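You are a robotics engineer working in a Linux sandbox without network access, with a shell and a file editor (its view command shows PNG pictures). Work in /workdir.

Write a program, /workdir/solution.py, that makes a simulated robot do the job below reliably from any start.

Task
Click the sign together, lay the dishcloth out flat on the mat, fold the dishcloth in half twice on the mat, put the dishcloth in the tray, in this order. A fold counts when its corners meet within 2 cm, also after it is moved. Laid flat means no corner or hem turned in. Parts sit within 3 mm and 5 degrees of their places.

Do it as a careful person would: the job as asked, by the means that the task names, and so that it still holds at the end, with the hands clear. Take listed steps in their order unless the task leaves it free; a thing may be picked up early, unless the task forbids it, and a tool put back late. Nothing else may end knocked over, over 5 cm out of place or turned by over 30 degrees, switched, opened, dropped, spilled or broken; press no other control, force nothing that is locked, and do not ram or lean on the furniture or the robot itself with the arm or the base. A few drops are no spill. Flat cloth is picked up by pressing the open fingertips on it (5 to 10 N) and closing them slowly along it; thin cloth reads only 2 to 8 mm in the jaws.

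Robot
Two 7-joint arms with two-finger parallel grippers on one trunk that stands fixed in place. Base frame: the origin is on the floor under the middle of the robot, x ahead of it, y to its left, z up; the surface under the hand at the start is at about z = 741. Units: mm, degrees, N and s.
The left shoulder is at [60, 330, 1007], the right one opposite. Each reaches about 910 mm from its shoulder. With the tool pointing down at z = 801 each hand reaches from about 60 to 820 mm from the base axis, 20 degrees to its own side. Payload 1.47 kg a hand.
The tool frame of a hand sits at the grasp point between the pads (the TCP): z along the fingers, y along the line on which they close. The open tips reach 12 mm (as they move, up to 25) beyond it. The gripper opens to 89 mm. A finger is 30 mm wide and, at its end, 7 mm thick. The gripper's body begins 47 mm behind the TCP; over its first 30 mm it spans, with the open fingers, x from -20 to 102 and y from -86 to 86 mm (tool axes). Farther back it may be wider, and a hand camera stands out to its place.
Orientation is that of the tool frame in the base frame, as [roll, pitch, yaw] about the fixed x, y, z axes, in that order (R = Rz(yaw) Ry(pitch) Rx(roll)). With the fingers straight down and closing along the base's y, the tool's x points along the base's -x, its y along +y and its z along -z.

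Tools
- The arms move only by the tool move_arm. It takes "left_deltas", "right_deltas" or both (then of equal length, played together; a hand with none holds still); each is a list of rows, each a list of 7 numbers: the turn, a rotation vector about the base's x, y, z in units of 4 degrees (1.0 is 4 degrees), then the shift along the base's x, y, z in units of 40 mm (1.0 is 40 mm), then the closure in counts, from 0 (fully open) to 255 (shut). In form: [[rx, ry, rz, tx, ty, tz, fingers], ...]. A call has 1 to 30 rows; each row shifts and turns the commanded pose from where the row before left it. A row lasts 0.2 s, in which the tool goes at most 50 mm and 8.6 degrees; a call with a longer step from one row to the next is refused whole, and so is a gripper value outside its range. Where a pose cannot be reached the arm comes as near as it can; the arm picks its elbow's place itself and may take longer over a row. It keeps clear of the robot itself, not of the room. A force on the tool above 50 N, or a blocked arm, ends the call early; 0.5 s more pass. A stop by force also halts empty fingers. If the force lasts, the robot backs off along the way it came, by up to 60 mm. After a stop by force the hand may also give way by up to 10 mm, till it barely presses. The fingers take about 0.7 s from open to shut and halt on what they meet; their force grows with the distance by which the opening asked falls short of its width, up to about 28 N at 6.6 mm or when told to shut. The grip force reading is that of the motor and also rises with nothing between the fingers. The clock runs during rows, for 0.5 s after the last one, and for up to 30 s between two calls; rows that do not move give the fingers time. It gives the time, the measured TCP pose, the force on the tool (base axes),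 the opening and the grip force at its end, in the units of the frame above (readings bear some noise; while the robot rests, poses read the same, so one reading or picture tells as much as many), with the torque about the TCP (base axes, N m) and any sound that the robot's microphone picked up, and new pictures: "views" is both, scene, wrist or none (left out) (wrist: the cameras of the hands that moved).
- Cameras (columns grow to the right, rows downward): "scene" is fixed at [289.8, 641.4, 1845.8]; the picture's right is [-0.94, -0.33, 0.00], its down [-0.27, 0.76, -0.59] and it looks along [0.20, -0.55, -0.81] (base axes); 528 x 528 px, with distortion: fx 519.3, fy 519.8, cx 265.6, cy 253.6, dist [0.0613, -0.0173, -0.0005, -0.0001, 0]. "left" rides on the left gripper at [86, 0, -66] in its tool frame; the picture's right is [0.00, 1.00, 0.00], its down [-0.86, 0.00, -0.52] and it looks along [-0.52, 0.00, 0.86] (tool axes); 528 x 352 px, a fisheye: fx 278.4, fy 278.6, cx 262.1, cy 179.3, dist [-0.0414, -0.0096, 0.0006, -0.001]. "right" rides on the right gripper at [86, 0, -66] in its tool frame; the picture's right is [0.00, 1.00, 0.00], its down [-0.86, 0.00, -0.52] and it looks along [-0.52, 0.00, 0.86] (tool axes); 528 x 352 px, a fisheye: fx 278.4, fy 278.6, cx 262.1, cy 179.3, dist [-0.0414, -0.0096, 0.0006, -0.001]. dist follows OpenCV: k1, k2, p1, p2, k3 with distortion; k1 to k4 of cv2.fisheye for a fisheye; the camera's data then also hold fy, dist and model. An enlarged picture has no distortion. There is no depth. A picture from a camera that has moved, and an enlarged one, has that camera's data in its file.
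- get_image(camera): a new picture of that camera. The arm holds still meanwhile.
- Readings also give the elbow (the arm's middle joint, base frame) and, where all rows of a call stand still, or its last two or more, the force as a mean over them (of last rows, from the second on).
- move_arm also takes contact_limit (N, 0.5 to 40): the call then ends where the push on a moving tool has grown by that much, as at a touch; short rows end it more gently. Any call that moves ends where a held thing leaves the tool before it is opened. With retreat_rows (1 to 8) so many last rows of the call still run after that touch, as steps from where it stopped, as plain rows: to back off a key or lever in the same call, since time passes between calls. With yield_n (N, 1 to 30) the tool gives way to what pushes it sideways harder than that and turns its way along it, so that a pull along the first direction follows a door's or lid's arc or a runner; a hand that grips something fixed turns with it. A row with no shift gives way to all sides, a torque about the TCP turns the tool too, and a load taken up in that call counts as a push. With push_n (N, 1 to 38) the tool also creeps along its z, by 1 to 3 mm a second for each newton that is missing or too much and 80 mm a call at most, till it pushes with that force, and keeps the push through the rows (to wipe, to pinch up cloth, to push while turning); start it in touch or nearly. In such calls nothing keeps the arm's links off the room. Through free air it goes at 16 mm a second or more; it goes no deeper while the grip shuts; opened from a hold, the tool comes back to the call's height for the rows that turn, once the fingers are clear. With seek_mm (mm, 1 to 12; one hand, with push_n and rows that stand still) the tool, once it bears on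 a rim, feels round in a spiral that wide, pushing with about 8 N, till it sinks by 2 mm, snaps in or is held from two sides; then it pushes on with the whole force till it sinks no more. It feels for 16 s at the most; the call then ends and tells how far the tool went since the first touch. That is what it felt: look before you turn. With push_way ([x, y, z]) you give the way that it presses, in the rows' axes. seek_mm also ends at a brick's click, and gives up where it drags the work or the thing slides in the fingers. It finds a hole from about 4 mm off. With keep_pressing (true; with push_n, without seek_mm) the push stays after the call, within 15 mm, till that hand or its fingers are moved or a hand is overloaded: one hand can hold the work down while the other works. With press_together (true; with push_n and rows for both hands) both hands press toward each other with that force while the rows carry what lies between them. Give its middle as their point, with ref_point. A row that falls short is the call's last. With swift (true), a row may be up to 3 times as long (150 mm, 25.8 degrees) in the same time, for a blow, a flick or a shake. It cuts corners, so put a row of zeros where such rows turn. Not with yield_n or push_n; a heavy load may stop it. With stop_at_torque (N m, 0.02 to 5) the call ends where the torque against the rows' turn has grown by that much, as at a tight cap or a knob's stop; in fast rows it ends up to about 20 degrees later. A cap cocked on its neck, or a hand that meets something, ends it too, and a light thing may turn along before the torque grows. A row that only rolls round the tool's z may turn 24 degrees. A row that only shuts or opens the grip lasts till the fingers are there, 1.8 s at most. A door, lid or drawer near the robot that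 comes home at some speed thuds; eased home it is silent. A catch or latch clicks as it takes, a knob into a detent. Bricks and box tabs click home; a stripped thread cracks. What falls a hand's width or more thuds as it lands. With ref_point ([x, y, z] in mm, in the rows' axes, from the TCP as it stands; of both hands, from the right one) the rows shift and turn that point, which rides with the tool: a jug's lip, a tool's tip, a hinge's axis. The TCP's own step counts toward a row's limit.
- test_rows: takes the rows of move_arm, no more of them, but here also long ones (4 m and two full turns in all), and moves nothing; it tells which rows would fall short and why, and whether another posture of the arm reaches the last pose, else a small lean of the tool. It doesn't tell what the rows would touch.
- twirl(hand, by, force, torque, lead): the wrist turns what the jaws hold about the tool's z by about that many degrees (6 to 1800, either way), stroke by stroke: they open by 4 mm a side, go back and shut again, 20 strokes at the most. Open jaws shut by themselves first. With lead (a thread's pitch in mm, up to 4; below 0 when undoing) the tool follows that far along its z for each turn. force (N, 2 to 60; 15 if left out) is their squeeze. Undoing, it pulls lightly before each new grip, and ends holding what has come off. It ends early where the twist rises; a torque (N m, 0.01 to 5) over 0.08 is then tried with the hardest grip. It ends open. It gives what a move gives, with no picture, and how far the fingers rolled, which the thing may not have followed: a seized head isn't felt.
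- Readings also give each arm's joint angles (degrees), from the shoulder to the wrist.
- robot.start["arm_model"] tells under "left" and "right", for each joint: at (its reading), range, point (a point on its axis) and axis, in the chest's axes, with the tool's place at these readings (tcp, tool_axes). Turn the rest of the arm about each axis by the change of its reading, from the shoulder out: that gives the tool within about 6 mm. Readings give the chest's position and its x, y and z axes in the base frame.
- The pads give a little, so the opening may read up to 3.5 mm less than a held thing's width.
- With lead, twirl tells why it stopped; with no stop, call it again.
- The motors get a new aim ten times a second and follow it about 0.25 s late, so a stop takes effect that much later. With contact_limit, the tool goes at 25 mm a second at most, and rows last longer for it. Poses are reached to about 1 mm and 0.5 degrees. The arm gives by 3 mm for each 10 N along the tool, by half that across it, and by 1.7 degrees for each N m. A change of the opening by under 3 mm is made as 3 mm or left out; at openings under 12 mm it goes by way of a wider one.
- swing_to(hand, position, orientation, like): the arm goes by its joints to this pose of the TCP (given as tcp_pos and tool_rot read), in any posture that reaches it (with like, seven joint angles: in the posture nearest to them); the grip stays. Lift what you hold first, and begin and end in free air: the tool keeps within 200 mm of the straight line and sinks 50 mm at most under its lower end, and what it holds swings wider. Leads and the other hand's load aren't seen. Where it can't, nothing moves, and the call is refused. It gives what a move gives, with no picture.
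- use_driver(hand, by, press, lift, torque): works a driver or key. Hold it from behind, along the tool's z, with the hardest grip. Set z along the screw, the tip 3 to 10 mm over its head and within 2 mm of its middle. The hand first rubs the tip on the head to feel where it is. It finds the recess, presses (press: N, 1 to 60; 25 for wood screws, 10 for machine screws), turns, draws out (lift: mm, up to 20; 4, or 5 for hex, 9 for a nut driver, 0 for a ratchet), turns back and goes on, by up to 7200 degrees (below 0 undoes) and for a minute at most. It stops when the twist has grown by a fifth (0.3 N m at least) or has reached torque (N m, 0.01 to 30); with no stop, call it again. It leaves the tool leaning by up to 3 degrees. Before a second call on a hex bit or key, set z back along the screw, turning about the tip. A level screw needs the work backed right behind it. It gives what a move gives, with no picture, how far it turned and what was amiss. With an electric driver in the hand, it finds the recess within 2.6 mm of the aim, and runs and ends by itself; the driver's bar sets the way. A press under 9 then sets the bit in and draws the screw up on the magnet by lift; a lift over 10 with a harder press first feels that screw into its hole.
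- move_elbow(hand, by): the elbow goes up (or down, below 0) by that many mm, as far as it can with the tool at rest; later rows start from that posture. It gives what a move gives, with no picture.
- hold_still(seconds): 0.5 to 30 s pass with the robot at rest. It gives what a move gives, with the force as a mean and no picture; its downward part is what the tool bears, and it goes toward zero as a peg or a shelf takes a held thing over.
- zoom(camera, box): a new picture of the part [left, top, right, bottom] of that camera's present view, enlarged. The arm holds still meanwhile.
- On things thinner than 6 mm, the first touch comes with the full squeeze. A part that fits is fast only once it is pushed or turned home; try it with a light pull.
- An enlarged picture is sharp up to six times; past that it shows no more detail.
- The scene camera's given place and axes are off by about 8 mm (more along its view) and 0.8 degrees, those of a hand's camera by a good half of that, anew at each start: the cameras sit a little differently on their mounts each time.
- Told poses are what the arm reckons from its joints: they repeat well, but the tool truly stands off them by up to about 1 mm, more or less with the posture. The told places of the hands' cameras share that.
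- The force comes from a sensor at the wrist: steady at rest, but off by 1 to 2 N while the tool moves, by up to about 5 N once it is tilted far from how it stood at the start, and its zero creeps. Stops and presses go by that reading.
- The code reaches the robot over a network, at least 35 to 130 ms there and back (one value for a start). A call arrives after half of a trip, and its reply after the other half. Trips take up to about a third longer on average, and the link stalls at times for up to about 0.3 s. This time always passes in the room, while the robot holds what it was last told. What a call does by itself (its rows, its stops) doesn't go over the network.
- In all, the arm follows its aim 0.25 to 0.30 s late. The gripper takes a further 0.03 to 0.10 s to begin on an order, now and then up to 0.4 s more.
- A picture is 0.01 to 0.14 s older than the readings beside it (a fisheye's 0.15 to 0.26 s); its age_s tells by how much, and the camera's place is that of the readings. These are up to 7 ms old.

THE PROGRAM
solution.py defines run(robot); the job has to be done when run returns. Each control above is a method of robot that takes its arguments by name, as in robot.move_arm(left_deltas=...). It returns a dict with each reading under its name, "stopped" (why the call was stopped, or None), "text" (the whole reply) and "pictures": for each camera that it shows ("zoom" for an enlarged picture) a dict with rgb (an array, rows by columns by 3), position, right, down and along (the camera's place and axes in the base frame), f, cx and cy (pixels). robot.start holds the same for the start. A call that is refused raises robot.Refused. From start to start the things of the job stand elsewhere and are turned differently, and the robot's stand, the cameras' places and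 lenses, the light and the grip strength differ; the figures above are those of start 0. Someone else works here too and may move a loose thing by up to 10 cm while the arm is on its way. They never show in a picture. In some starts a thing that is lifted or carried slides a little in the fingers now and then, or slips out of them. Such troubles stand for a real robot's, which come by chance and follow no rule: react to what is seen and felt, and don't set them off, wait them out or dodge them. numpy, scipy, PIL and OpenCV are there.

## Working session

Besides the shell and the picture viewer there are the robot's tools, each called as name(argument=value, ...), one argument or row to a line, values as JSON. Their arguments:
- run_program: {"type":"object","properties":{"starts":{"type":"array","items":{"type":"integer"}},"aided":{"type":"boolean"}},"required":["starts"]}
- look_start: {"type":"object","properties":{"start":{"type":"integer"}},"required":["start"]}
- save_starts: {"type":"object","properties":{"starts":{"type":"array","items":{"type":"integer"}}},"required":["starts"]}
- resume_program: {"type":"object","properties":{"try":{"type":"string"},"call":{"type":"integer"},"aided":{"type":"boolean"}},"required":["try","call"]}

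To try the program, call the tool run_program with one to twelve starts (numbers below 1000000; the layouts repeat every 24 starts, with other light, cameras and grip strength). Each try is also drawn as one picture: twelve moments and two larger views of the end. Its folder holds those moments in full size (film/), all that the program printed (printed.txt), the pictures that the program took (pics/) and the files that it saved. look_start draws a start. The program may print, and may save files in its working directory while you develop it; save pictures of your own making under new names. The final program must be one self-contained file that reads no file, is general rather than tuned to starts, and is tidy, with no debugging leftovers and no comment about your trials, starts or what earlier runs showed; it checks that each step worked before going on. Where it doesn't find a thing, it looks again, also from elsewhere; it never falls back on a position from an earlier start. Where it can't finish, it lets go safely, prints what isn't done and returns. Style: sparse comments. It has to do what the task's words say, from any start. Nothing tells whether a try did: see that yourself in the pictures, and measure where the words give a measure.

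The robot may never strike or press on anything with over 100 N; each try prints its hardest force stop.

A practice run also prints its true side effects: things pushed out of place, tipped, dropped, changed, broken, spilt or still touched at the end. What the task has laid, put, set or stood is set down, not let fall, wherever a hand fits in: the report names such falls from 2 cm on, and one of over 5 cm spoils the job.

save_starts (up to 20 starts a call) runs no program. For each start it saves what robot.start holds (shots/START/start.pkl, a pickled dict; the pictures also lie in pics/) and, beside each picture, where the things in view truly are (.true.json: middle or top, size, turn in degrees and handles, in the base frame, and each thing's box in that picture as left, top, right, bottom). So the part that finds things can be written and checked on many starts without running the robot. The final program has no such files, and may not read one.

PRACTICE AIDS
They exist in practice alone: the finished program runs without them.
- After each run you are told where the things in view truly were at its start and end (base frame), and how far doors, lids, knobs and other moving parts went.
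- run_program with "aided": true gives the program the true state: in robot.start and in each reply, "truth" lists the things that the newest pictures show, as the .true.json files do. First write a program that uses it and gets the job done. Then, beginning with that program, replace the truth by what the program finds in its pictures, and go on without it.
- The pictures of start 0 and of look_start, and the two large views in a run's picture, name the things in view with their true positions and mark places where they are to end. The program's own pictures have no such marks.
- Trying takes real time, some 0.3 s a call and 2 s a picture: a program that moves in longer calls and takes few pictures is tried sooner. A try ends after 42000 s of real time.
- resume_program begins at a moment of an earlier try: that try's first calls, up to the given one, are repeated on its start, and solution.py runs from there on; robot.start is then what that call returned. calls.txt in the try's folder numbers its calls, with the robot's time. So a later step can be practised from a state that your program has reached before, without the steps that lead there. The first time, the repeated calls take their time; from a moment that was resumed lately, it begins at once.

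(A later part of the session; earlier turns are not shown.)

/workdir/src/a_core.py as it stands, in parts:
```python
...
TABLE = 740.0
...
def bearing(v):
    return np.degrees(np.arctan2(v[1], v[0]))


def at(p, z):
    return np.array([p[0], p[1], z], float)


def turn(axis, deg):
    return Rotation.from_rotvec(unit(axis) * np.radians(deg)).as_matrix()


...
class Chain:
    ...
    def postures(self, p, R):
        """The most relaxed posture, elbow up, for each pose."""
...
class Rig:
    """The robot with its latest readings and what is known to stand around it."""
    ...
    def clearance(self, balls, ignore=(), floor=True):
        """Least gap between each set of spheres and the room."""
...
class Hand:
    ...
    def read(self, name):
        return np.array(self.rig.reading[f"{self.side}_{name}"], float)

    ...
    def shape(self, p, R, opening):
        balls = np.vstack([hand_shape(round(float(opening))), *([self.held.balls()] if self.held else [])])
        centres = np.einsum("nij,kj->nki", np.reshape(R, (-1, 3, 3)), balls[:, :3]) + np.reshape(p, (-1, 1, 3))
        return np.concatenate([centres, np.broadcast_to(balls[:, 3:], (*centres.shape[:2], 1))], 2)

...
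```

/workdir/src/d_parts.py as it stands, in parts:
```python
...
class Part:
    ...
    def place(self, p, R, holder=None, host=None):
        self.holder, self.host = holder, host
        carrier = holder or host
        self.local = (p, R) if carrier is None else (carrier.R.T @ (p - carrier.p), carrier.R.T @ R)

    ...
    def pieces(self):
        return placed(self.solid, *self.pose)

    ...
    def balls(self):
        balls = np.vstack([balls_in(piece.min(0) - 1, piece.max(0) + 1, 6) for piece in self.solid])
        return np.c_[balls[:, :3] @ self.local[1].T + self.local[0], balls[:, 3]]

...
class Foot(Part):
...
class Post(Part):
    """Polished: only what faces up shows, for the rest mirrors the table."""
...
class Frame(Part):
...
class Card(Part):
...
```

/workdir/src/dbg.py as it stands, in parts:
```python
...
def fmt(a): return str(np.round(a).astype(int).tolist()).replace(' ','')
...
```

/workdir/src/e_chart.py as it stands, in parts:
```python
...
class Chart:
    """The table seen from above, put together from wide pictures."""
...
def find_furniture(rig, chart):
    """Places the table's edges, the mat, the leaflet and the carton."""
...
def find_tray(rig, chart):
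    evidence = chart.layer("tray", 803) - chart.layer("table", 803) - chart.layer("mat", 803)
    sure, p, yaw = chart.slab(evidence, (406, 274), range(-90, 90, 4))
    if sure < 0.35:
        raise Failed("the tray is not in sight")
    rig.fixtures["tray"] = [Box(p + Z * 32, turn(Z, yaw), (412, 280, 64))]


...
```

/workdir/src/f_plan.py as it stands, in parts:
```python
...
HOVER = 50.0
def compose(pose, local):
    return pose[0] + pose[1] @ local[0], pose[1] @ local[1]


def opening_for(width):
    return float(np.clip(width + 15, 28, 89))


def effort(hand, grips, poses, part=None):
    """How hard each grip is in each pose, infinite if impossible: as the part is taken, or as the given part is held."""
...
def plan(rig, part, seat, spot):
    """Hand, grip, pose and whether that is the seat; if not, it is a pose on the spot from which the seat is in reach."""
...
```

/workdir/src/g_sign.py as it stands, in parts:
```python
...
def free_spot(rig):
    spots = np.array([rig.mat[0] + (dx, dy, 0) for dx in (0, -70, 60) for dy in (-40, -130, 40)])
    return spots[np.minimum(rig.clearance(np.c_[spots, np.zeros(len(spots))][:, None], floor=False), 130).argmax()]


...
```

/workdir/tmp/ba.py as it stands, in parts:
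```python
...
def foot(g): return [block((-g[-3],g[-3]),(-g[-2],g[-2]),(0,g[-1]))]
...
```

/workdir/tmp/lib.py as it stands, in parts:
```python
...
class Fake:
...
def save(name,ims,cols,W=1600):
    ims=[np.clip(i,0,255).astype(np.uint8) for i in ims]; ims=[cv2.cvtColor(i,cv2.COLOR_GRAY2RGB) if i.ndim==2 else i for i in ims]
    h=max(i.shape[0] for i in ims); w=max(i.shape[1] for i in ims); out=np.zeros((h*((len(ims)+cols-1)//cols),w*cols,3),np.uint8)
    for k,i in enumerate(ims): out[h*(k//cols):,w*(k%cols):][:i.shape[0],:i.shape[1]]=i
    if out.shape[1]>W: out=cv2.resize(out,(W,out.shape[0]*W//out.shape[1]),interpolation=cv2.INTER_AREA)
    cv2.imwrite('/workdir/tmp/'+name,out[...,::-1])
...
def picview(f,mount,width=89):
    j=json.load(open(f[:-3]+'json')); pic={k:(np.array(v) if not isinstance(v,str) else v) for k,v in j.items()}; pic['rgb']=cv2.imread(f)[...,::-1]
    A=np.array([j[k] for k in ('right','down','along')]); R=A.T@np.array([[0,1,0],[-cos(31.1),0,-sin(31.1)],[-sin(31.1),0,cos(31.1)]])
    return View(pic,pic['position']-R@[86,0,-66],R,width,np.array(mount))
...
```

```bash
cd /workdir
rm -rf runs/12[5-7]_*/pics; cat src/d_parts.py; for n in 84 85 86 87 88 89 90 91 92 93 94 95; do ls runs/128_start$n/state.pkl 2>/dev/null; done
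```

```text
# ---------------------------------------------------------------- the parts of the sign

def tint(weights):
    """A likeness made of weighted sums of the logarithms of red, green and blue."""
    return lambda view: np.log(cv2.GaussianBlur(view.rgb, (0, 0), 0.7) + 4) @ np.float32(weights)


def gleam(view):
    """Steel differs from the ground in hue and is lighter than its own shadow; its highlights are cut off."""
    light = tint((0.4, 0.3, 0.3))(view)
    ground = np.log(cv2.medianBlur(np.uint8(view.rgb @ (0.4, 0.3, 0.3)), 151) + 4.0)
    return np.dstack([HUE(view), 0.95 * np.minimum(light - ground, 0.12)])


Grip = collections.namedtuple("Grip", "take hold width firm drawback")
WARM, RED, YELLOW, DARK = map(tint, ((1, 0, -1), (1, -1, 0), (0, 1, -1), (1, 0, -1.7)))
HUE = tint(np.kron(((1.5, 0.75), (0, -1.5), (-1.5, 0.75)), (1, -1)))
ANY = tint(np.kron(((0.3, 1, 0.5), (0.3, 0, -1), (0.3, -1, 0.5)), (1, -1)))


class Part:
    """Its own x runs along it and its z points up in the finished sign; the origin is in the middle of its underside."""

    solid, handles, spins = [], [], (0, 180)
    travel, resists, takes, slack = 11, 6, 37, 0
    shade, levels, core, lies, raised, facing = "black", (0.4,), 1, [(np.eye(3), 0)], 0, 0

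    def __init__(self, p, R):
        self.holder, self.host, self.local, self.confirmed, self.fumbled = None, None, (np.array(p, float), R), False, 0

    @property
    def pose(self):
        carrier = self.holder or self.host
        return self.local if carrier is None else (carrier.p + carrier.R @ self.local[0], carrier.R @ self.local[1])

    def place(self, p, R, holder=None, host=None):
        self.holder, self.host = holder, host
        carrier = holder or host
        self.local = (p, R) if carrier is None else (carrier.R.T @ (p - carrier.p), carrier.R.T @ R)

    p = property(lambda self: self.pose[0])
    R = property(lambda self: self.pose[1])
    height = property(lambda self: max(piece[:, 2].max() for piece in self.solid))
    centre = property(lambda self: self.p + self.R[:, 2] * self.height / 2)
    crown = height
    name = property(lambda self: type(self).__name__.lower())

    def stands_on(self, other):
        return self is other or (self.host is not None and self.host.stands_on(other))

    def pieces(self):
        return placed(self.solid, *self.pose)

    def boxes(self):
        return boxed(self.solid, *self.pose)

    def balls(self):
        balls = np.vstack([balls_in(piece.min(0) - 1, piece.max(0) + 1, 6) for piece in self.solid])
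        return np.c_[balls[:, :3] @ self.local[1].T + self.local[0], balls[:, 3]]

    def look(self):
        """The pieces whose outline shows in a picture, and the likeness that shows it."""
        return self.solid, DARK

    def guesses(self):
        """The poses that a rough sighting leaves open."""
        return [(self.p + self.R @ shift, self.R) for shift in (0 * Y, 5 * Y, -5 * Y)]

    def rests(self, spot):
        """Poses in which it can be put aside."""
        return [(spot, turn(Z, yaw)) for yaw in range(0, 360, 30)]

    def stances(self):
        """The orientations that it may take on as the fingers close, each with its drawback."""
        return [(self.R, 0.0)]

    def leans(self):
        return range(-60, 61, 10)

    def grips(self):
        p, R = self.pose
        floor = min(piece[:, 2].min() for piece in self.pieces())
        grips = []
        for (middle, size, firm), (stance, drawback), axis in itertools.product(self.handles, self.stances(), range(3)):
            width = size[axis]
            if abs(stance[2, axis]) > 0.3 or width > 80:
                continue
            for y, lean in itertools.product((stance[:, axis], -stance[:, axis]), self.leans()):
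                z = turn(y, lean) @ unit(y * y[2] - Z)
                axes = np.stack([np.cross(y, z), y, z], 1)
                tips = p + stance @ middle + 10 * z
                lowest = tips[2] - 15 * abs(axes[2, 0]) - (width / 2 + 12) * abs(y[2])
                tcp = tips + Z * max(0, floor + 1.3 - lowest) - tip(width) * z
                awkward = drawback + (width > 40) + 2 * (not firm) + (lean / 45) ** 2 * (self.name != "post")
                grips.append(Grip((R.T @ (tcp - p), R.T @ axes), (stance.T @ (tcp - p), stance.T @ axes),
                                  width, firm and width < 40, awkward))
        return grips


class Foot(Part):
    solid = [block((-55, 55), (-27.5, 27.5), (0, 14)), *(barrel([(4.4, 14), (4.4, 25)], x) for x in (-32, 32))]
    face = np.vstack([block((d - 55, 55 - d), (d - 27.5, 27.5 - d), (z,)) for d, z in ((0.25, 11.3), (0.9, 13), (3, 14))])

    def look(self):
        return [self.face], WARM


class Post(Part):
    """Polished: only what faces up shows, for the rest mirrors the table."""

    solid = [barrel([(9, 0), (9, 60)]), barrel([(4.4, 60), (4.4, 68.5), (3, 71)])]
    handles = [((0, 0, 35), (18, 18, 71), True), ((0, 0, 14), (18, 18, 99), False), ((0, 0, 52), (18, 18, 99), False)]
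    spins, shade, levels, core, lies = range(0, 360, 20), "steel", (0.8,), (0.85, 0.65, 1), [(turn(Y, 90), 0), (np.eye(3), 0.3)]
    upright = property(lambda self: self.R[2, 2] > 0.8)
    slack = property(lambda self: 0 if self.upright else 0.6)

    def look(self):
        if self.upright:
            return self.solid, ANY
        up = self.R[2]
        side = unit(np.cross(up, Z))
        arc = [s * side * across + up * height for across, height in ((7.4, 3), (6.4, 6.4), (3.4, 8.3)) for s in (1, -1)]
        return [np.array([q * scale + Z * z for q in arc for z in ends]) for scale, ends in ((1, (0, 60)), (0.55, (60, 70.5)))], gleam

    def guesses(self):
        ways = [self.R] if self.upright else [self.R, turn(Z, 180) @ self.R]
        return [(self.centre - R[:, 2] * back, R) for R in ways for back in ((35.5,) if self.upright else (18, 27, 36, 45))]

    def rests(self, spot):
        return [(spot + Z * 9 - heading(yaw) * 35, turn(Z, yaw) @ turn(Y, 90)) for yaw in range(0, 360, 30)]

    def stances(self):
        if self.upright:
            return [(self.R @ turn(Z, spin), 0.0) for spin in range(0, 90, 15)]
        level = turn(Z, bearing(self.R[:, 2])) @ turn(Y, 90)
        return [(level @ turn(Z, spin), (spin / 9) ** 2) for spin in (-14, -7, 0, 7, 14)]

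    def leans(self):
        return (-70, -55, 55, 70) if self.upright else (-35, -20, 0, 20, 35)


class Frame(Part):
    solid = [block((-46.7, 46.7), (-9.8, 9.8), (0, 17)), *(block((38 * s, 47 * s), (-4.4, 4.4), (17, 55.5)) for s in (1, -1))]
    handles = [((0, 0, 8.5), (94, 20, 17), True), *(((x, 0, 42), (9, 99, 28), False) for x in (42.5, -42.5))]
    crown, levels, lies = 17, (0.28, 0.6), [(np.eye(3), 0), (turn(X, 90), 0.15)]


class Card(Part):
    solid, travel, takes = [block((-42, 42), (-0.8, 0.8), (0, 60))], 39, 10
    handles = [((0, 0, 49), (84, 2, 22), True)]
    shade, levels, raised, facing = "yellow", (0.3, 0.6, 0.9), 8, 0.5

    def look(self):
        return [block((-42, 42), (-0.7, 0.7), (0 if self.holder or self.host else 13, 60))], YELLOW

    def rests(self, spot):
        return []

    def stances(self):
        return [(turn(Z, bearing(self.R[:, 0])) @ turn(X, lean), (lean / 4) ** 2) for lean in (-6, -3, 0, 3, 6)]


class Clip(Part):
    solid, travel, resists = [block((-34.8, 34.8), (-5.9, 5.9), (0, 29.7))], 10, 9.5
    handles = [((0, 0, 18), (70, 12, 24), True)]
    shade, levels, lies = "red", (0.5, 0.9), [(np.eye(3), 0), (turn(X, 90), 0.15)]

    def look(self):
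        return self.solid, RED


def screens(rig, part):
    """What may stand between a camera and this part."""
    return ([box for other in rig.parts if other is not part for box in other.boxes()] + rig.fixtures.get("block", [])
            + [box for hand in rig.hands for box in boxed(fingers(hand.width) + PALM, hand.p, hand.R)])


def measure(rig, part, views, shift, twist, reaches=(8, 5, 3, 2, 1, 0.6), axes=np.eye(3)):
    """Fits the part and all on it to the pictures; it may shift and twist by about so much along the given axes."""
    (p, R), pivot, sights = part.pose, part.centre, []
    for member in (other for other in rig.parts if other.stands_on(part)):
        pieces, likeness = member.look()
        local = [(piece - pivot) @ axes for piece in placed(pieces, *member.pose)]
        sights += [(view, likeness(view), screens(rig, member), local) for view in views]
    p1, R1, support = fit(sights, pivot, axes, np.maximum([*shift, *twist], 0.01), reaches, part.slack)
    if support > 0.35:
        part.place(p1 + R1 @ axes.T @ (p - pivot), R1 @ axes.T @ R, part.holder, part.host)
    return support


def calibrate(hand, foot):
    """Finds how the camera really sits on the hand, from views of the foot's top."""
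    eye, p, R = hand.eye, at(foot.p, TABLE), foot.R
    hand.other.park()
    spots = eye.vantages(p, hand.outward(p) + np.arange(-90, 91, 30), (15, 35, 55), (215, 260))
    chosen = sorted(spots, key=lambda spot: spot[3])[:1]
    for _ in range(min(6, len(spots) - 1)):
        chosen.append(max(spots, key=lambda spot: min(norm(turn_between(spot[1], other[1])) for other in chosen) - spot[3]))
    seen = []
    for spot in sorted(chosen, key=lambda spot: spot[2][6]):
        hand.go(*spot[:3])
        view = eye.zoom(p, 165)
        p1, R1, support = fit([(view, WARM(view), screens(hand.rig, foot), [foot.face])], p, R,
                              (8, 8, 8, 2, 2, 3), (16, 12, 8, 5, 3, 2, 1, 0.6, 0.4), spacing=2)
        if support > 0.6:
            seen.append((view, view.project(foot.face @ R1.T + p1)))
    if len(seen) < 4:
        raise Failed("the foot is not where it was seen")

    def misses(v):
        face = foot.face @ (turn(Z, v[9]) @ R).T + p + v[6:9]
        return np.ravel([(view.mounted(v[:6]).project(face) - corners) * norm(p - view.origin) / view.focal[0]
                         for view, corners in seen])

    v = least_squares(lambda v: np.r_[misses(v) / 0.4, v[:3] / 4, v[3:6] / 0.4, v[8] / 0.5], np.zeros(10), loss="soft_l1").x
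    if misses(v).std() > 0.8:
        raise Failed("the views of the foot do not agree")
    eye.mount, eye.calibrated = v[:6], True
    foot.place(at(p + v[6:9], TABLE), turn(Z, v[9]) @ R)
runs/128_start85/state.pkl
runs/128_start86/state.pkl
runs/128_start87/state.pkl
runs/128_start89/state.pkl
runs/128_start90/state.pkl
runs/128_start91/state.pkl
runs/128_start94/state.pkl
runs/128_start95/state.pkl
```

```bash
cd /workdir && cat src/c_fit.py
```

```text
# ---------------------------------------------------------------- outlines

def block(x, y, z):
    return np.array(list(itertools.product(x, y, z)), float)


def barrel(rings, x=0.0):
    """A convex body of revolution about z, from (radius, height) pairs."""
    return np.array([(x + r * cos(a), r * sin(a), z) for r, z in rings for a in range(0, 360, 15)])


def fingers(width):
    w, t = width / 2, tip(width)
    pieces = (block((-15, 15), (w, w + 7), (t - 40, t)), block((-10, 10), (w + 7, w + 14), (t - 40, t - 13)),
              block((-18, 18), (w - 1, w + 21), (t - 52, t - 33)), block((-19, 19), (max(w - 8, 2), w + 34), (t - 66, t - 50)),
              block((-20, 20), (max(w - 22, 0), w + 52), (t - 90, t - 62)))
    return [piece * (1, side, 1) for piece in pieces for side in (1, -1)]


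PALM = [block((-52, 38), (-52, 52), (-260, -46)), block((30, 110), (-20, 20), (-125, -60))]


def placed(pieces, p, R):
    return [piece @ R.T + p for piece in pieces]


def stencil(view, pieces, margin=0.0):
    """The pixels that convex pieces cover, grown by a margin in pixels."""
    mask = np.zeros(view.rgb.shape[:2], np.uint8)
    for piece in pieces:
        ahead = piece[(piece - view.origin) @ view.axes[2] > 5]
        if len(ahead):
            hull = cv2.convexHull(np.clip(view.project(ahead) * 8, -30000, 30000).round().astype(np.int32))
            cv2.fillConvexPoly(mask, hull, 1, shift=3)
    return cv2.distanceTransform(1 - mask, cv2.DIST_L2, 3) <= margin


def own_hand(view, margin):
    return stencil(view, placed(fingers(view.width), view.p, view.R), margin)


def sample(image, pixels):
    pixels = np.asarray(pixels, np.float32)
    flat = pixels.reshape(len(pixels), -1, 2)
    values = cv2.remap(image.astype(np.float32), flat, None, cv2.INTER_LINEAR, borderMode=cv2.BORDER_REPLICATE)
    return values.reshape(pixels.shape[:-1] + image.shape[2:])


def outline(view, pieces, screens, spacing):
    """Points on the outline of convex pieces that no screening box hides, and the outward normals in the picture."""
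    flat = [view.project(piece).astype(np.float32) for piece in pieces]
    orders = [cv2.convexHull(corners, returnPoints=False)[:, 0] for corners in flat]
    points, normals = [], []
    for i, (piece, order) in enumerate(zip(pieces, orders)):
        for a, b in zip(order, np.roll(order, -1)):
            n = int(norm(piece[b] - piece[a]) / spacing + 0.6)
            along = flat[i][b] - flat[i][a]
            if n == 0 or norm(along) < 1.5:
                continue
            normal = unit([along[1], -along[0]])
            line = piece[a] + (piece[b] - piece[a]) * (ramp(n) - 0.5 / n)[:, None]
            for point, outside in zip(line, (view.project(line) + 2 * normal).tolist()):
                if all(j == i or cv2.pointPolygonTest(flat[j][orders[j]], outside, False) < 0 for j in range(len(pieces))):
                    points.append(point)
                    normals.append(normal)
    points, normals = np.reshape(points, (-1, 3)), np.reshape(normals, (-1, 2))
    pixels = view.project(points)
    shown = ((pixels > 3) & (pixels < view.size - 4)).all(1)
    for box in screens:
        shown &= ~box.hides(view.origin, points, 1.5)
    return points[shown], normals[shown]


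def edges(likeness, pixels, normals, reach):
    """Offset and height of the steepest fall in likeness along each normal; with several kinds of likeness any counts."""
    t = np.arange(-int(reach) - 4, int(reach) + 5)
    across = normals[:, None, None, ::-1] * (1, -1) * np.array([-2, 0, 2])[:, None]
    profile = sample(likeness, pixels[:, None, None] + normals[:, None, None] * t[:, None, None] + across).mean(2)
    fall = (profile[:, :-6] + 2 * profile[:, 1:-5] + 2 * profile[:, 2:-4]
            - 2 * profile[:, 4:-2] - 2 * profile[:, 5:-1] - profile[:, 6:]) / 5
    fall, t = fall if likeness.ndim == 2 else norm(np.maximum(fall, 0)), t[3:-3]
    best = 1 + (fall * (1 - 0.3 * (t / t[-1]) ** 2))[:, 1:-1].argmax(1)
    a, b, c = (fall[np.arange(len(best)), best + k] for k in (-1, 0, 1))
    return t[best] + np.clip((a - c) / (2 * np.minimum(a - 2 * b + c, -1e-6)), -1, 1), b


def fit(sights, p, R, freedom, reaches=(6, 4, 2, 1, 0.7), slack=0.0, contrast=0.12, spacing=1.5):
    """Moves a model till its outline lies on the edges in the pictures.

    A sight is (view, likeness, screens, pieces); freedom is how far the model may be expected to shift and turn
    along its own axes, slack how far true edges may lie off it. Returns the pose and the share of the outline that an edge confirms.
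    """
    freedom, state, support = np.array(freedom, float), np.zeros(6), 0.0

    def pose(v):
        return p + R @ (v[:3] * freedom[:3]), R @ Rotation.from_rotvec(v[3:] * freedom[3:], degrees=True).as_matrix()

    for reach in reaches:
        p1, R1 = pose(state)
        found, heights = [], []
        for view, likeness, screens, pieces in sights:
            points, normals = outline(view, placed(pieces, p1, R1), screens, spacing)
            if len(points):
                scale = view.focal[0] / norm(points - view.origin)
                offsets, height = edges(likeness, view.project(points), normals, max(2, (reach + slack) * scale.mean()))
                found.append((view, (points - p1) @ R1, view.project(points) + normals * offsets[:, None], normals / scale[:, None]))
                heights.append(height)
        if sum(map(len, heights)) < 12:
            return p1, R1, 0.0
        heights = np.concatenate(heights)
        weights = np.clip(heights / contrast - 0.5, 0, 1)

        def misses(v):
            p2, R2 = pose(v)
            return np.concatenate([((view.project(local @ R2.T + p2) - target) * normal).sum(1) for view, local, target, normal in found])

        for _ in range(4):
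            miss = misses(state)
            J = np.stack([(misses(state + 1e-3 * d) - miss) / 1e-3 for d in np.eye(6)], 1)
            weight = weights / (1 + (miss / (0.3 * reach + 2 * slack)) ** 2) ** 2 / (0.6 * reach) ** 2
            state = state - np.linalg.solve(J.T @ (J * weight[:, None]) + np.eye(6), J.T @ (weight * miss) + state)
        if reach >= 1:
            support = np.mean((np.abs(misses(state)) < reach + slack) & (heights > contrast))
    return *pose(state), support
```

```bash
cd /workdir && head -40 runs/128_start92/log.txt; echo; head -30 runs/128_start93/log.txt; rm -f tmp/a.png; python - <<'EOF'
exec(open('/workdir/tmp/lib.py').read())
ims=[cv2.imread(f)[...,::-1] for n in (92,93) for f in sorted(glob.glob('/workdir/runs/128_start%d/pics/*_right.png'%n))[1:4]]
save('a.png',[255*(i/255)**.75 for i in ims],3,1584)
EOF
```

```text
#69  rec m3 foot True [0.9  0.91 0.9 ] [659.  44. 746.]
#131  rec m6 card True [0.8  0.79 0.71] [636. 203. 778.]
#135  rec m9 clip True [1. 1. 1.] [621. 384. 755.]
#140  rec m12 frame True [1. 1. 1.] [ 681. -185.  768.]
#144  rec m20 post True [0.63 1.   1.   0.58 0.57 0.8  0.73 0.72] [663. -80. 749.]
#150  rec m28 post True [0.64 1.   1.   0.58 0.57 0.81 0.71 0.71] [ 790. -133.  749.]
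#150 PLAN post right True
#156   meas m28 post sup 0.97 [662.5 -79.7 748.7] d [-0.4 -0.2 -0.1] [-0. -0.  0.]
#168   meas m29 post sup 0.81 [662.3  80.6 838. ] d [-3.  -1.8 -1.5] [ 0.5 -0.4  0. ]
#170   meas m31 foot sup 0.80 [661.6  51.5 752.6] d [-3.6  0.9  0.1] [-0.  -0.  -1.1]
#173 post 0 0 left [ 0.77 -0.43  7.96] [ 0.4 -0.2 -0.3]
#174       [-0.5 -0.4 -0.5] [ 0.5 -1.3  3. ]  
#175       [-0.8 -1.6 -4.6] [ 1.9 -2.3 -0.4]  
#176       [-1.1 -1.1 -5.9] [ 0.5 -0.7  0.5]  
#177       [-0.8 -1.2 -8. ] [-0.3  0.   0. ]  
#178   pushed [-0.33 -1.13  0.16] [-0.1 -0.3  0. ]
#179       [-0.5 -0.2 -0.7] [ 0.6 -0.4  4.1]  
#180       [-0.6 -0.3 -0.8] [ 1.1 -0.3  7.4]  
#181       [-0.3 -0.4 -0.9] [-0.5 -1.1 11.3]  
#182       [-0.1 -0.1 -0.9] [-0.3 -0.3 14.2]  
#183       [-0.3 -0.3 -1.1] [ 0.5 -0.6 18. ]  
#184       [-0.5 -0.2 -3.2] [ 0.2  0.1 19.3]  
#185       [ 1.1 -0.2 -5.3] [ 4.3  2.6 18.7]  snap
#198   meas m33 foot sup 0.61 [659.   49.3 752.2] d [-2.6 -2.2 -0.4] [ 0.  -0.   0.4]
#198   meas m34 post sup 0.86 [659.6  81.  788.9] d [ 0.1 -0.3 -0.3] [0.1 0.  0. ]
#198 check post 0.86 -0.3

#29  rec m3 foot True [0.87 0.87 0.87] [670.  49. 753.]
#87  rec m6 card True [0.85 0.52 0.86] [683. 185. 778.]
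#91  rec m9 clip True [1. 1. 1.] [790. 311. 755.]
#96  rec m12 frame True [0.79 0.6  0.26] [ 786. -276.  768.]
#100  rec m20 post True [0.56 0.75 0.73 0.71 0.59 0.92 0.9  0.66] [ 628. -279.  749.]
#104  rec m28 post True [0.47 0.69 0.93 0.93 0.78 0.75 0.72 0.51] [ 625. -139.  749.]
#104 PLAN post right False
#108   meas m28 post sup 0.96 [ 626.6 -278.1  748.2] d [-1.2  0.7 -0.4] [-0.  -0.   0.2]
#118 PLAN post right True
#122   meas m29 post sup 0.97 [ 626.2 -138.6  748.5] d [ 0.9  0.4 -0.3] [-0.  -0.  -0.2]
#133  rec m38 post True [0.35 0.47 0.85 0.85 0.72 0.64 0.65 0.43] [442. -88. 749.]
#133 PLAN post right True
#137   meas m38 post sup 0.68 [441.7 -88.3 749.8] d [-0.4 -0.3  0.5] [-0.   0.   0.6]
#170  rec m47 post True [0.45 0.56 0.86 0.86 0.73 0.7  0.7  0.45] [434. -88. 749.]
#174  rec m55 post True [0.59 0.7  0.97 0.97 0.79 0.79 0.71 0.48] [ 733. -127.  749.]
#174 PLAN post right True
#178   meas m55 post sup 0.71 [433.9 -87.7 749.5] d [0.  0.1 0.3] [-0.   0.   0.6]
#190   meas m56 post sup 0.97 [664.6  82.3 839.9] d [0.3 0.2 0.6] [-0.1  0.1 -0. ]
#192   meas m58 foot sup 0.88 [666.6  49.6 752.7] d [ 1.9 -0.4  0.2] [-0.  -0.  -0.2]
#195 post 0 0 left [-0.22  0.32  0.5 ] [-1.7  1.4  1.3]
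#196       [-0.2 -0.1 -0.2] [-2.   0.7  6.5]  
#197       [-0.3  0.  -0.3] [-1.   0.9  9.3]  
#198       [-0.2 -0.2 -0.3] [-1.   0.5 13.1]  
#199       [-0.2 -0.2 -0.3] [ 0.2  0.3 16.2]  
#200       [-0.4 -0.2 -0.5] [-0.7 -0.1 20. ]  
#201       [-0.3  0.  -0.5] [-0.3 -0.7 24. ]  
#202       [-0.2  0.  -1.2] [ 0.3 -0.2 26. ]  snap
#213   meas m60 foot sup 0.74 [665.5  51.2 752.8] d [-1.1  1.6  0.1] [ 0.   0.  -0.2]
#213   meas m61 post sup 0.90 [665.6  83.  789.2] d [ 0.1 -0.2 -0.6] [ 0.2 -0.3  0. ]
#213 check post 0.9 -0.6
```

View /workdir/tmp/a.png

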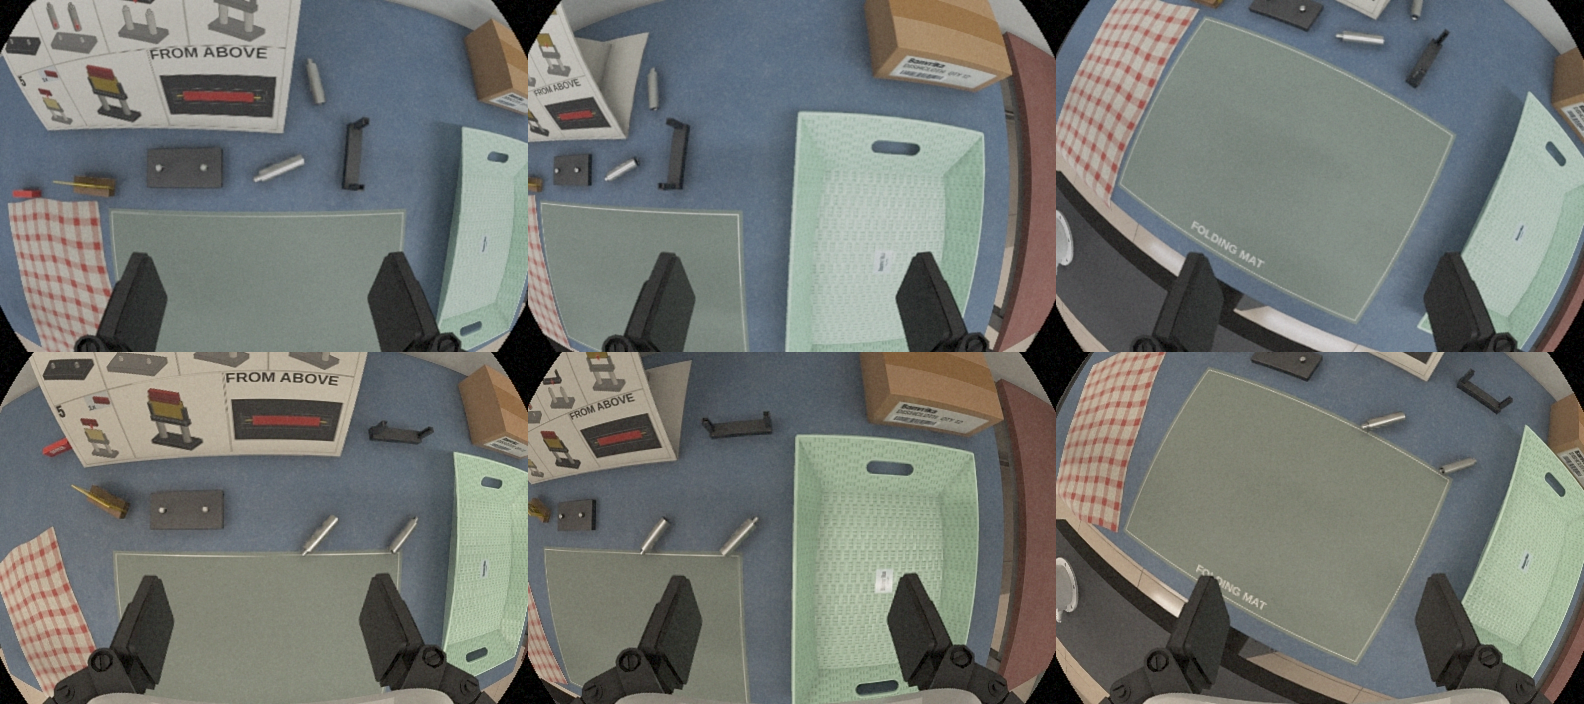

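```bash
cd /workdir && cat > tmp/t_stuck.py <<'EOF'
exec(open('/workdir/tmp/lib.py').read())
dbg2=lambda *a:0
def scene(n,run):
    rig=Rig(Fake(n%24)); d='/workdir/runs/%s_start%d/pics/'%(run,n)
    views=[picview(f,np.zeros(6)) for s in ('left','right') for f in sorted(glob.glob(d+'*_%s.png'%s))[1:4]]
    chart=Chart(views); find_furniture(rig,chart)
    try: find_tray(rig,chart)
    except Failed as e: print(e); rig.fixtures['tray']=[]
    return rig
def lying(p,yaw): R=turn(Z,yaw)@turn(Y,90); return Post(at(p,749)-R[:,2]*35.5,R)
if __name__=='__main__':
  for n,post,others in ((92,lying((790,-133),11),[Frame(at((681,-186),740),turn(Z,-6))]),(93,lying((733,-127),-174),[Frame(at((787,-276),740),turn(Z,92))])):
    rig=scene(n,'128'); foot=Foot(at((665,50),740),turn(Z,-90)); rig.parts=[foot,post]+others
    print(n,[(b.centre.round(),bearing(b.R[:,1]).round()) for b in rig.fixtures['leaflet']], 'gap',rig.clearance(np.c_[post.pieces()[0],np.zeros(48)],[post],False))
    grips=post.grips(); hand=rig.right; out=[]
    for g in grips:
        p,R=compose(post.pose,g.take); balls=hand.shape(p+np.outer((0,.4,1),Z*HOVER),np.tile(R,(3,1,1)),opening_for(g.width)); above=balls[0,:,2]-balls[0,:,3]-TABLE
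        out.append((rig.clearance(balls,[post],False).min().round(1),above.min().round(1),hand.chain.postures(p,R)[1][0].round(1),g.width,fmt(R[:,2]*100),fmt(R[:,0]*100)))
    for o in sorted(out,reverse=True)[:8]: print('  ',*o)
    c=effort(hand,grips,[post.pose])[:,0]; print(np.sort(c)[:8])
EOF
python tmp/t_stuck.py
```

```text
the tray is not in sight
92 [(array([860., 108., 873.]), np.float64(86.0)), (array([768., 115., 873.]), np.float64(86.0))] gap 43.1811017242344
   10.1 6.5 147.7 71 [-7,34,-94] [18,-92,-34]
   10.1 6.5 147.7 71 [-7,34,-94] [18,-92,-34]
   10.1 6.5 147.7 71 [-7,34,-94] [18,-92,-34]
   10.1 6.5 147.7 71 [-7,34,-94] [18,-92,-34]
   10.1 6.5 147.7 71 [-7,34,-94] [18,-92,-34]
   5.3 2.1 183.4 18 [-5,24,-97] [-98,-19,0]
   5.3 2.1 140.8 18 [-5,24,-97] [98,19,0]
   2.3 2.1 170.0 18 [-5,24,-97] [-98,-19,0]
[inf inf inf inf inf inf inf inf]
93 [(array([888.,  36., 873.]), np.float64(90.0)), (array([796.,  36., 873.]), np.float64(90.0))] gap 5.1243203919026055
   17.9 3.3 1.2 18 [59,-14,-79] [-80,-22,-56]
   17.9 3.3 0.5 18 [59,-14,-79] [80,22,56]
   16.4 3.3 1.0 18 [58,-4,-81] [-81,-16,-57]
   16.4 3.3 0.3 18 [58,-4,-81] [81,16,57]
   16.0 3.0 0.9 18 [36,-19,-91] [-93,-18,-33]
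   14.8 3.3 0.8 18 [56,16,-81] [-82,-2,-57]
   14.8 3.3 0.0 18 [56,16,-81] [82,2,57]
   14.8 3.2 0.9 18 [57,6,-82] [-81,-9,-57]
[0.03 0.11 0.33 0.89 0.92 0.99 1.   1.02]
```

```bash
cd /workdir && cat > tmp/t_stuck2.py <<'EOF'
exec(open('/workdir/tmp/t_stuck.py').read().split("if __name__")[0])
n,post,others=93,lying((733,-127),-174),[Frame(at((787,-276),740),turn(Z,92)),Card(at((685,183),748),turn(Z,-116))]
rig=scene(n,'128'); foot=Foot(at((665.5,51),740),turn(Z,-90)); p1=Post(Z,np.eye(3)); rig.parts=[foot,post,p1]+others
for first,second in ((-32,32),(32,-32)):
    p1.place(*compose(foot.pose,(np.array([first,0,14.]),np.eye(3))),host=foot); print(p1.p)
    try: r=plan(rig,post,compose(foot.pose,(np.array([second,0,14.]),np.eye(3))),free_spot(rig)); print(r[0].side,r[3],r[2][0])
    except Failed as e: print(e)
print({k:[(b.centre.round(),(b.half*2).round()) for b in v] for k,v in rig.fixtures.items()})
EOF
python tmp/t_stuck2.py; ls runs/128_start93/ runs/128_start93/pics | head -60 | tr '\n' ' '
```

```text
[665.5  83.  754. ]
right False [ 413.69 -105.5   750.  ]
[665.5  19.  754. ]
right False [413.69 -70.5  750.  ]
{'leaflet': [(array([888.,  36., 873.]), array([ 12., 424., 284.])), (array([796.,  36., 873.]), array([ 12., 424., 284.]))], 'carton': [(array([ 883., -582.,  798.]), array([290., 200., 116.]))], 'tray': [(array([ 554., -488.,  772.]), array([412., 280.,  64.]))]}
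runs/128_start93/: calls.txt film film.png log.txt m000.jpg m001.jpg m002.jpg m003.jpg m004.jpg m005.jpg m006.jpg m007.jpg m008.jpg m009.jpg m010.jpg m011.jpg m012.jpg m013.jpg m014.jpg m015.jpg m016.jpg m017.jpg m018.jpg m019.jpg m020.jpg m021.jpg m022.jpg m023.jpg m024.jpg m025.jpg m026.jpg m027.jpg m028.jpg m029.jpg m030.jpg m031.jpg m032.jpg m033.jpg m034.jpg m035.jpg m036.jpg m037.jpg m038.jpg m039.jpg m040.jpg m041.jpg m042.jpg m043.jpg m044.jpg m045.jpg m046.jpg m047.jpg m048.jpg m049.jpg m050.jpg m051.jpg m052.jpg m053.jpg m054.jpg 
```

```bash
cd /workdir && cat > tmp/t_stuck2.py <<'EOF'
exec(open('/workdir/tmp/t_stuck.py').read().split("if __name__")[0])
n,others=93,[Frame(at((787,-276),740),turn(Z,92)),Card(at((685,183),748),turn(Z,-116))]
rig=scene(n,'128'); foot=Foot(at((665.5,51),740),turn(Z,-90)); p1=Post(Z,np.eye(3))
p1.place(*compose(foot.pose,(np.array([-32,0,14.]),np.eye(3))),host=foot)
for yaw in (-174,6):
  for dx in (0,-4,-4):
    for b in rig.fixtures['leaflet']: b.centre[0]+=dx
    post=lying((733,-127),yaw); rig.parts=[foot,post,p1]+others
    try: r=plan(rig,post,compose(foot.pose,(np.array([32,0,14.]),np.eye(3))),free_spot(rig)); print(yaw,r[0].side,r[3],r[2][0])
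    except Failed as e: print(yaw,e)
  for b in rig.fixtures['leaflet']: b.centre[0]+=8
EOF
python tmp/t_stuck2.py; rm -f tmp/a.png; python - <<'EOF'
exec(open('/workdir/tmp/lib.py').read())
save('a.png',[cv2.imread('/workdir/runs/128_start93/m%03d.jpg'%i)[...,::-1] for i in (49,50,60,61)],4,1400)
EOF
```

```text
-174 right False [ 413.69 -105.5   750.  ]
-174 right False [ 413.69 -105.5   750.  ]
-174 right False [ 413.69 -105.5   750.  ]
6 left False [ 426.5  -118.31  750.  ]
6 left False [ 426.5  -118.31  750.  ]
6 left False [ 426.5  -118.31  750.  ]
```

View /workdir/tmp/a.png

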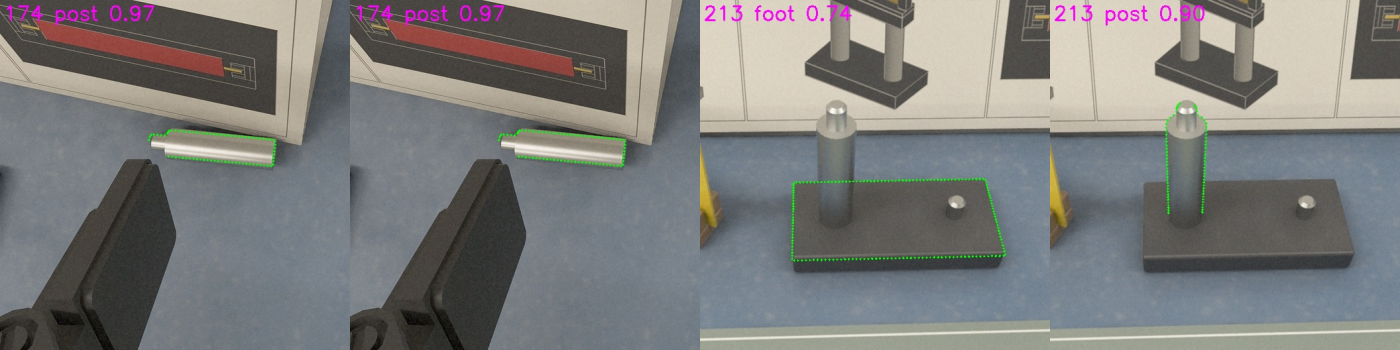

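```bash
cd /workdir && grep -n "" runs/128_start85/calls.txt | sed -n '418,432p' | cut -c1-330; rm -f tmp/a.png; python - <<'EOF'
exec(open('/workdir/tmp/lib.py').read())
def last(n,k): 
    L=[l for l in open('/workdir/runs/128_start%d/log.txt'%n) if 'clip' in l and (' meas' in l or ' rec' in l)]; print(n,*L[:k],sep='   '); 
for n in (84,95,88): last(n,5)
EOF
```

```text
418:418 647.4 s hold_still
419:419 647.5 s get_image
420:420 648.5 s get_image
421:421 650.8 s move_arm
422:422 652.5 s swing_to
423:423 654.0 s swing_to
424:424 657.0 s swing_to
425:425 659.4 s swing_to
426:426 662.1 s swing_to
427:427 664.0 s swing_to
428:428 665.4 s hold_still
429:429 665.5 s get_image
430:430 668.2 s swing_to
431:431 670.1 s swing_to
432:432 671.4 s move_arm
84   #91  rec m9 clip True [0.64 0.65 0.64] [579. 326. 755.]
   #300   meas m60 clip sup 0.84 [578.1 326.  754.8] d [-0.5 -0.1 -0.1] [-0.   0.  -0.1]
   #314   meas m61 clip sup 0.56 [655.3  43.9 945.3] d [-0.9 -0.1  1.6] [-0.2 -0.1 -0. ]
   #314   meas m63 clip sup 0.56 [655.1  43.9 945.4] d [-0.2 -0.1  0.1] [ 0.2 -0.1  0.4]
   #333   meas m70 clip sup 0.57 [662.2  44.9 942.2] d [ 0.2  0.6 -1.8] [ 1.7 -0.   0.1]

95   #88  rec m9 clip True [0.92 0.92 0.92] [639. 405. 755.]
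   #315   meas m67 clip sup 0.99 [639.  404.9 754.9] d [ 0.3 -0.3 -0.1] [-0.  -0.   0.1]
   #339   meas m71 clip sup 0.73 [706.7  37.9 942.8] d [-0.6 -3.5 -0.5] [ 2.9 -0.1  0. ]
   #382   meas m78 clip sup 0.59 [716.4  49.6 893.4] d [-0.  -0.  -2.5] [ 2.1  0.  -0.2]

88   #89  rec m9 clip False [0.44 0.53 0.36] [660. 186. 755.]
   #93  rec m12 clip False [0.5  0.51 0.51] [660. 186. 755.]
   #97  rec m15 clip False [0.43 0.54 0.44] [660. 186. 755.]
   #115  rec m37 clip False [0.59 0.61 0.5 ] [670. 216. 755.]
   #119  rec m40 clip False [0.47 0.48 0.47] [670. 216. 755.]
```

```bash
cd /workdir && rm -f tmp/a.png; python - <<'EOF'
exec(open('/workdir/tmp/lib.py').read())
I=lambda n,i:cv2.imread('/workdir/runs/128_start%d/m%03d.jpg'%(n,i))[...,::-1]
save('a.png',[I(84,60),I(95,67),I(85,55),I(88,94),I(88,97),I(88,99),I(88,100),I(88,103)],4,1500)
EOF
grep -E "clip" runs/128_start88/log.txt | sed -n '5,16p'; grep clip runs/128_start85/log.txt | head
```

```text
#119  rec m40 clip False [0.47 0.48 0.47] [670. 216. 755.]
#123  rec m43 clip False [0.49 0.49 0.49] [670. 216. 755.]
#406  rec m96 clip True [1. 1. 1.] [654. 176. 755.]
#406 PLAN clip left True
#410   meas m96 clip sup 0.99 [654.  176.9 754.7] d [ 0.4  0.8 -0.2] [-0. -0. -0.]
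#442  rec m100 clip True [0.66 0.66 0.66] [668. 169. 755.]
#442 PLAN clip left True
#446   meas m100 clip sup 0.33 [667.9 169.3 754.8] d [0. 0. 0.] [0. 0. 0.]
#451  rec m104 clip True [0.66 0.66 0.66] [669. 174. 755.]
#451 PLAN clip left True
#455   meas m104 clip sup 0.36 [670.4 172.4 754.8] d [ 1.1 -1.3 -0. ] [0.  0.  1.4]
#460  rec m108 clip True [0.66 0.66 0.66] [668. 169. 755.]
#359  rec m54 clip True [1. 1. 1.] [546. 405. 755.]
#359 PLAN clip left True
#363   meas m54 clip sup 1.00 [545.9 405.8 754.9] d [0.1 1.2 0. ] [ 0. -0. -0.]
#380   meas m55 clip sup 0.86 [613.1  47.8 947.2] d [ 0.6 -0.6  0.5] [-0.1 -0.1  0. ]
#386 clip 0 0 left [0.75 0.01 4.16] [-0.1  0.2  0.7]
#410   meas m62 clip sup 0.98 [612.8  48.6 894.4] d [ 0.1  1.1 -3.3] [-0.8 -0.1  0.2]
#410 check clip 0.98 -3.3
```

View /workdir/tmp/a.png

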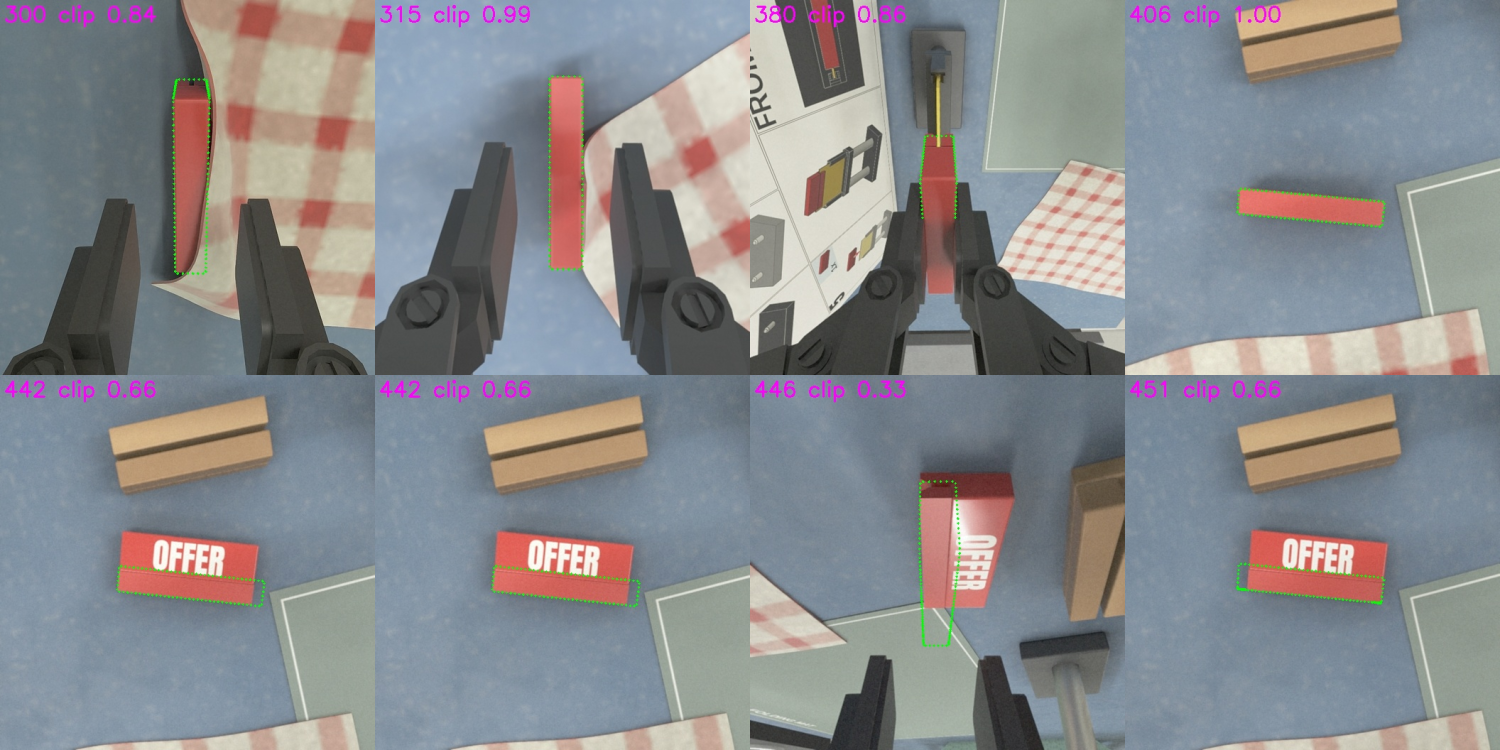

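```bash
cd /workdir && rm -f tmp/a.png; python - <<'EOF'
exec(open('/workdir/tmp/lib.py').read())
ims=[]
for n in (87,89,90,94):
    ims.append(cv2.imread(sorted(glob.glob('/workdir/runs/128_start%d/m*.jpg'%n))[-1])[...,::-1])
save('a.png',ims,4,1400)
EOF
```

```text
(no output)
```

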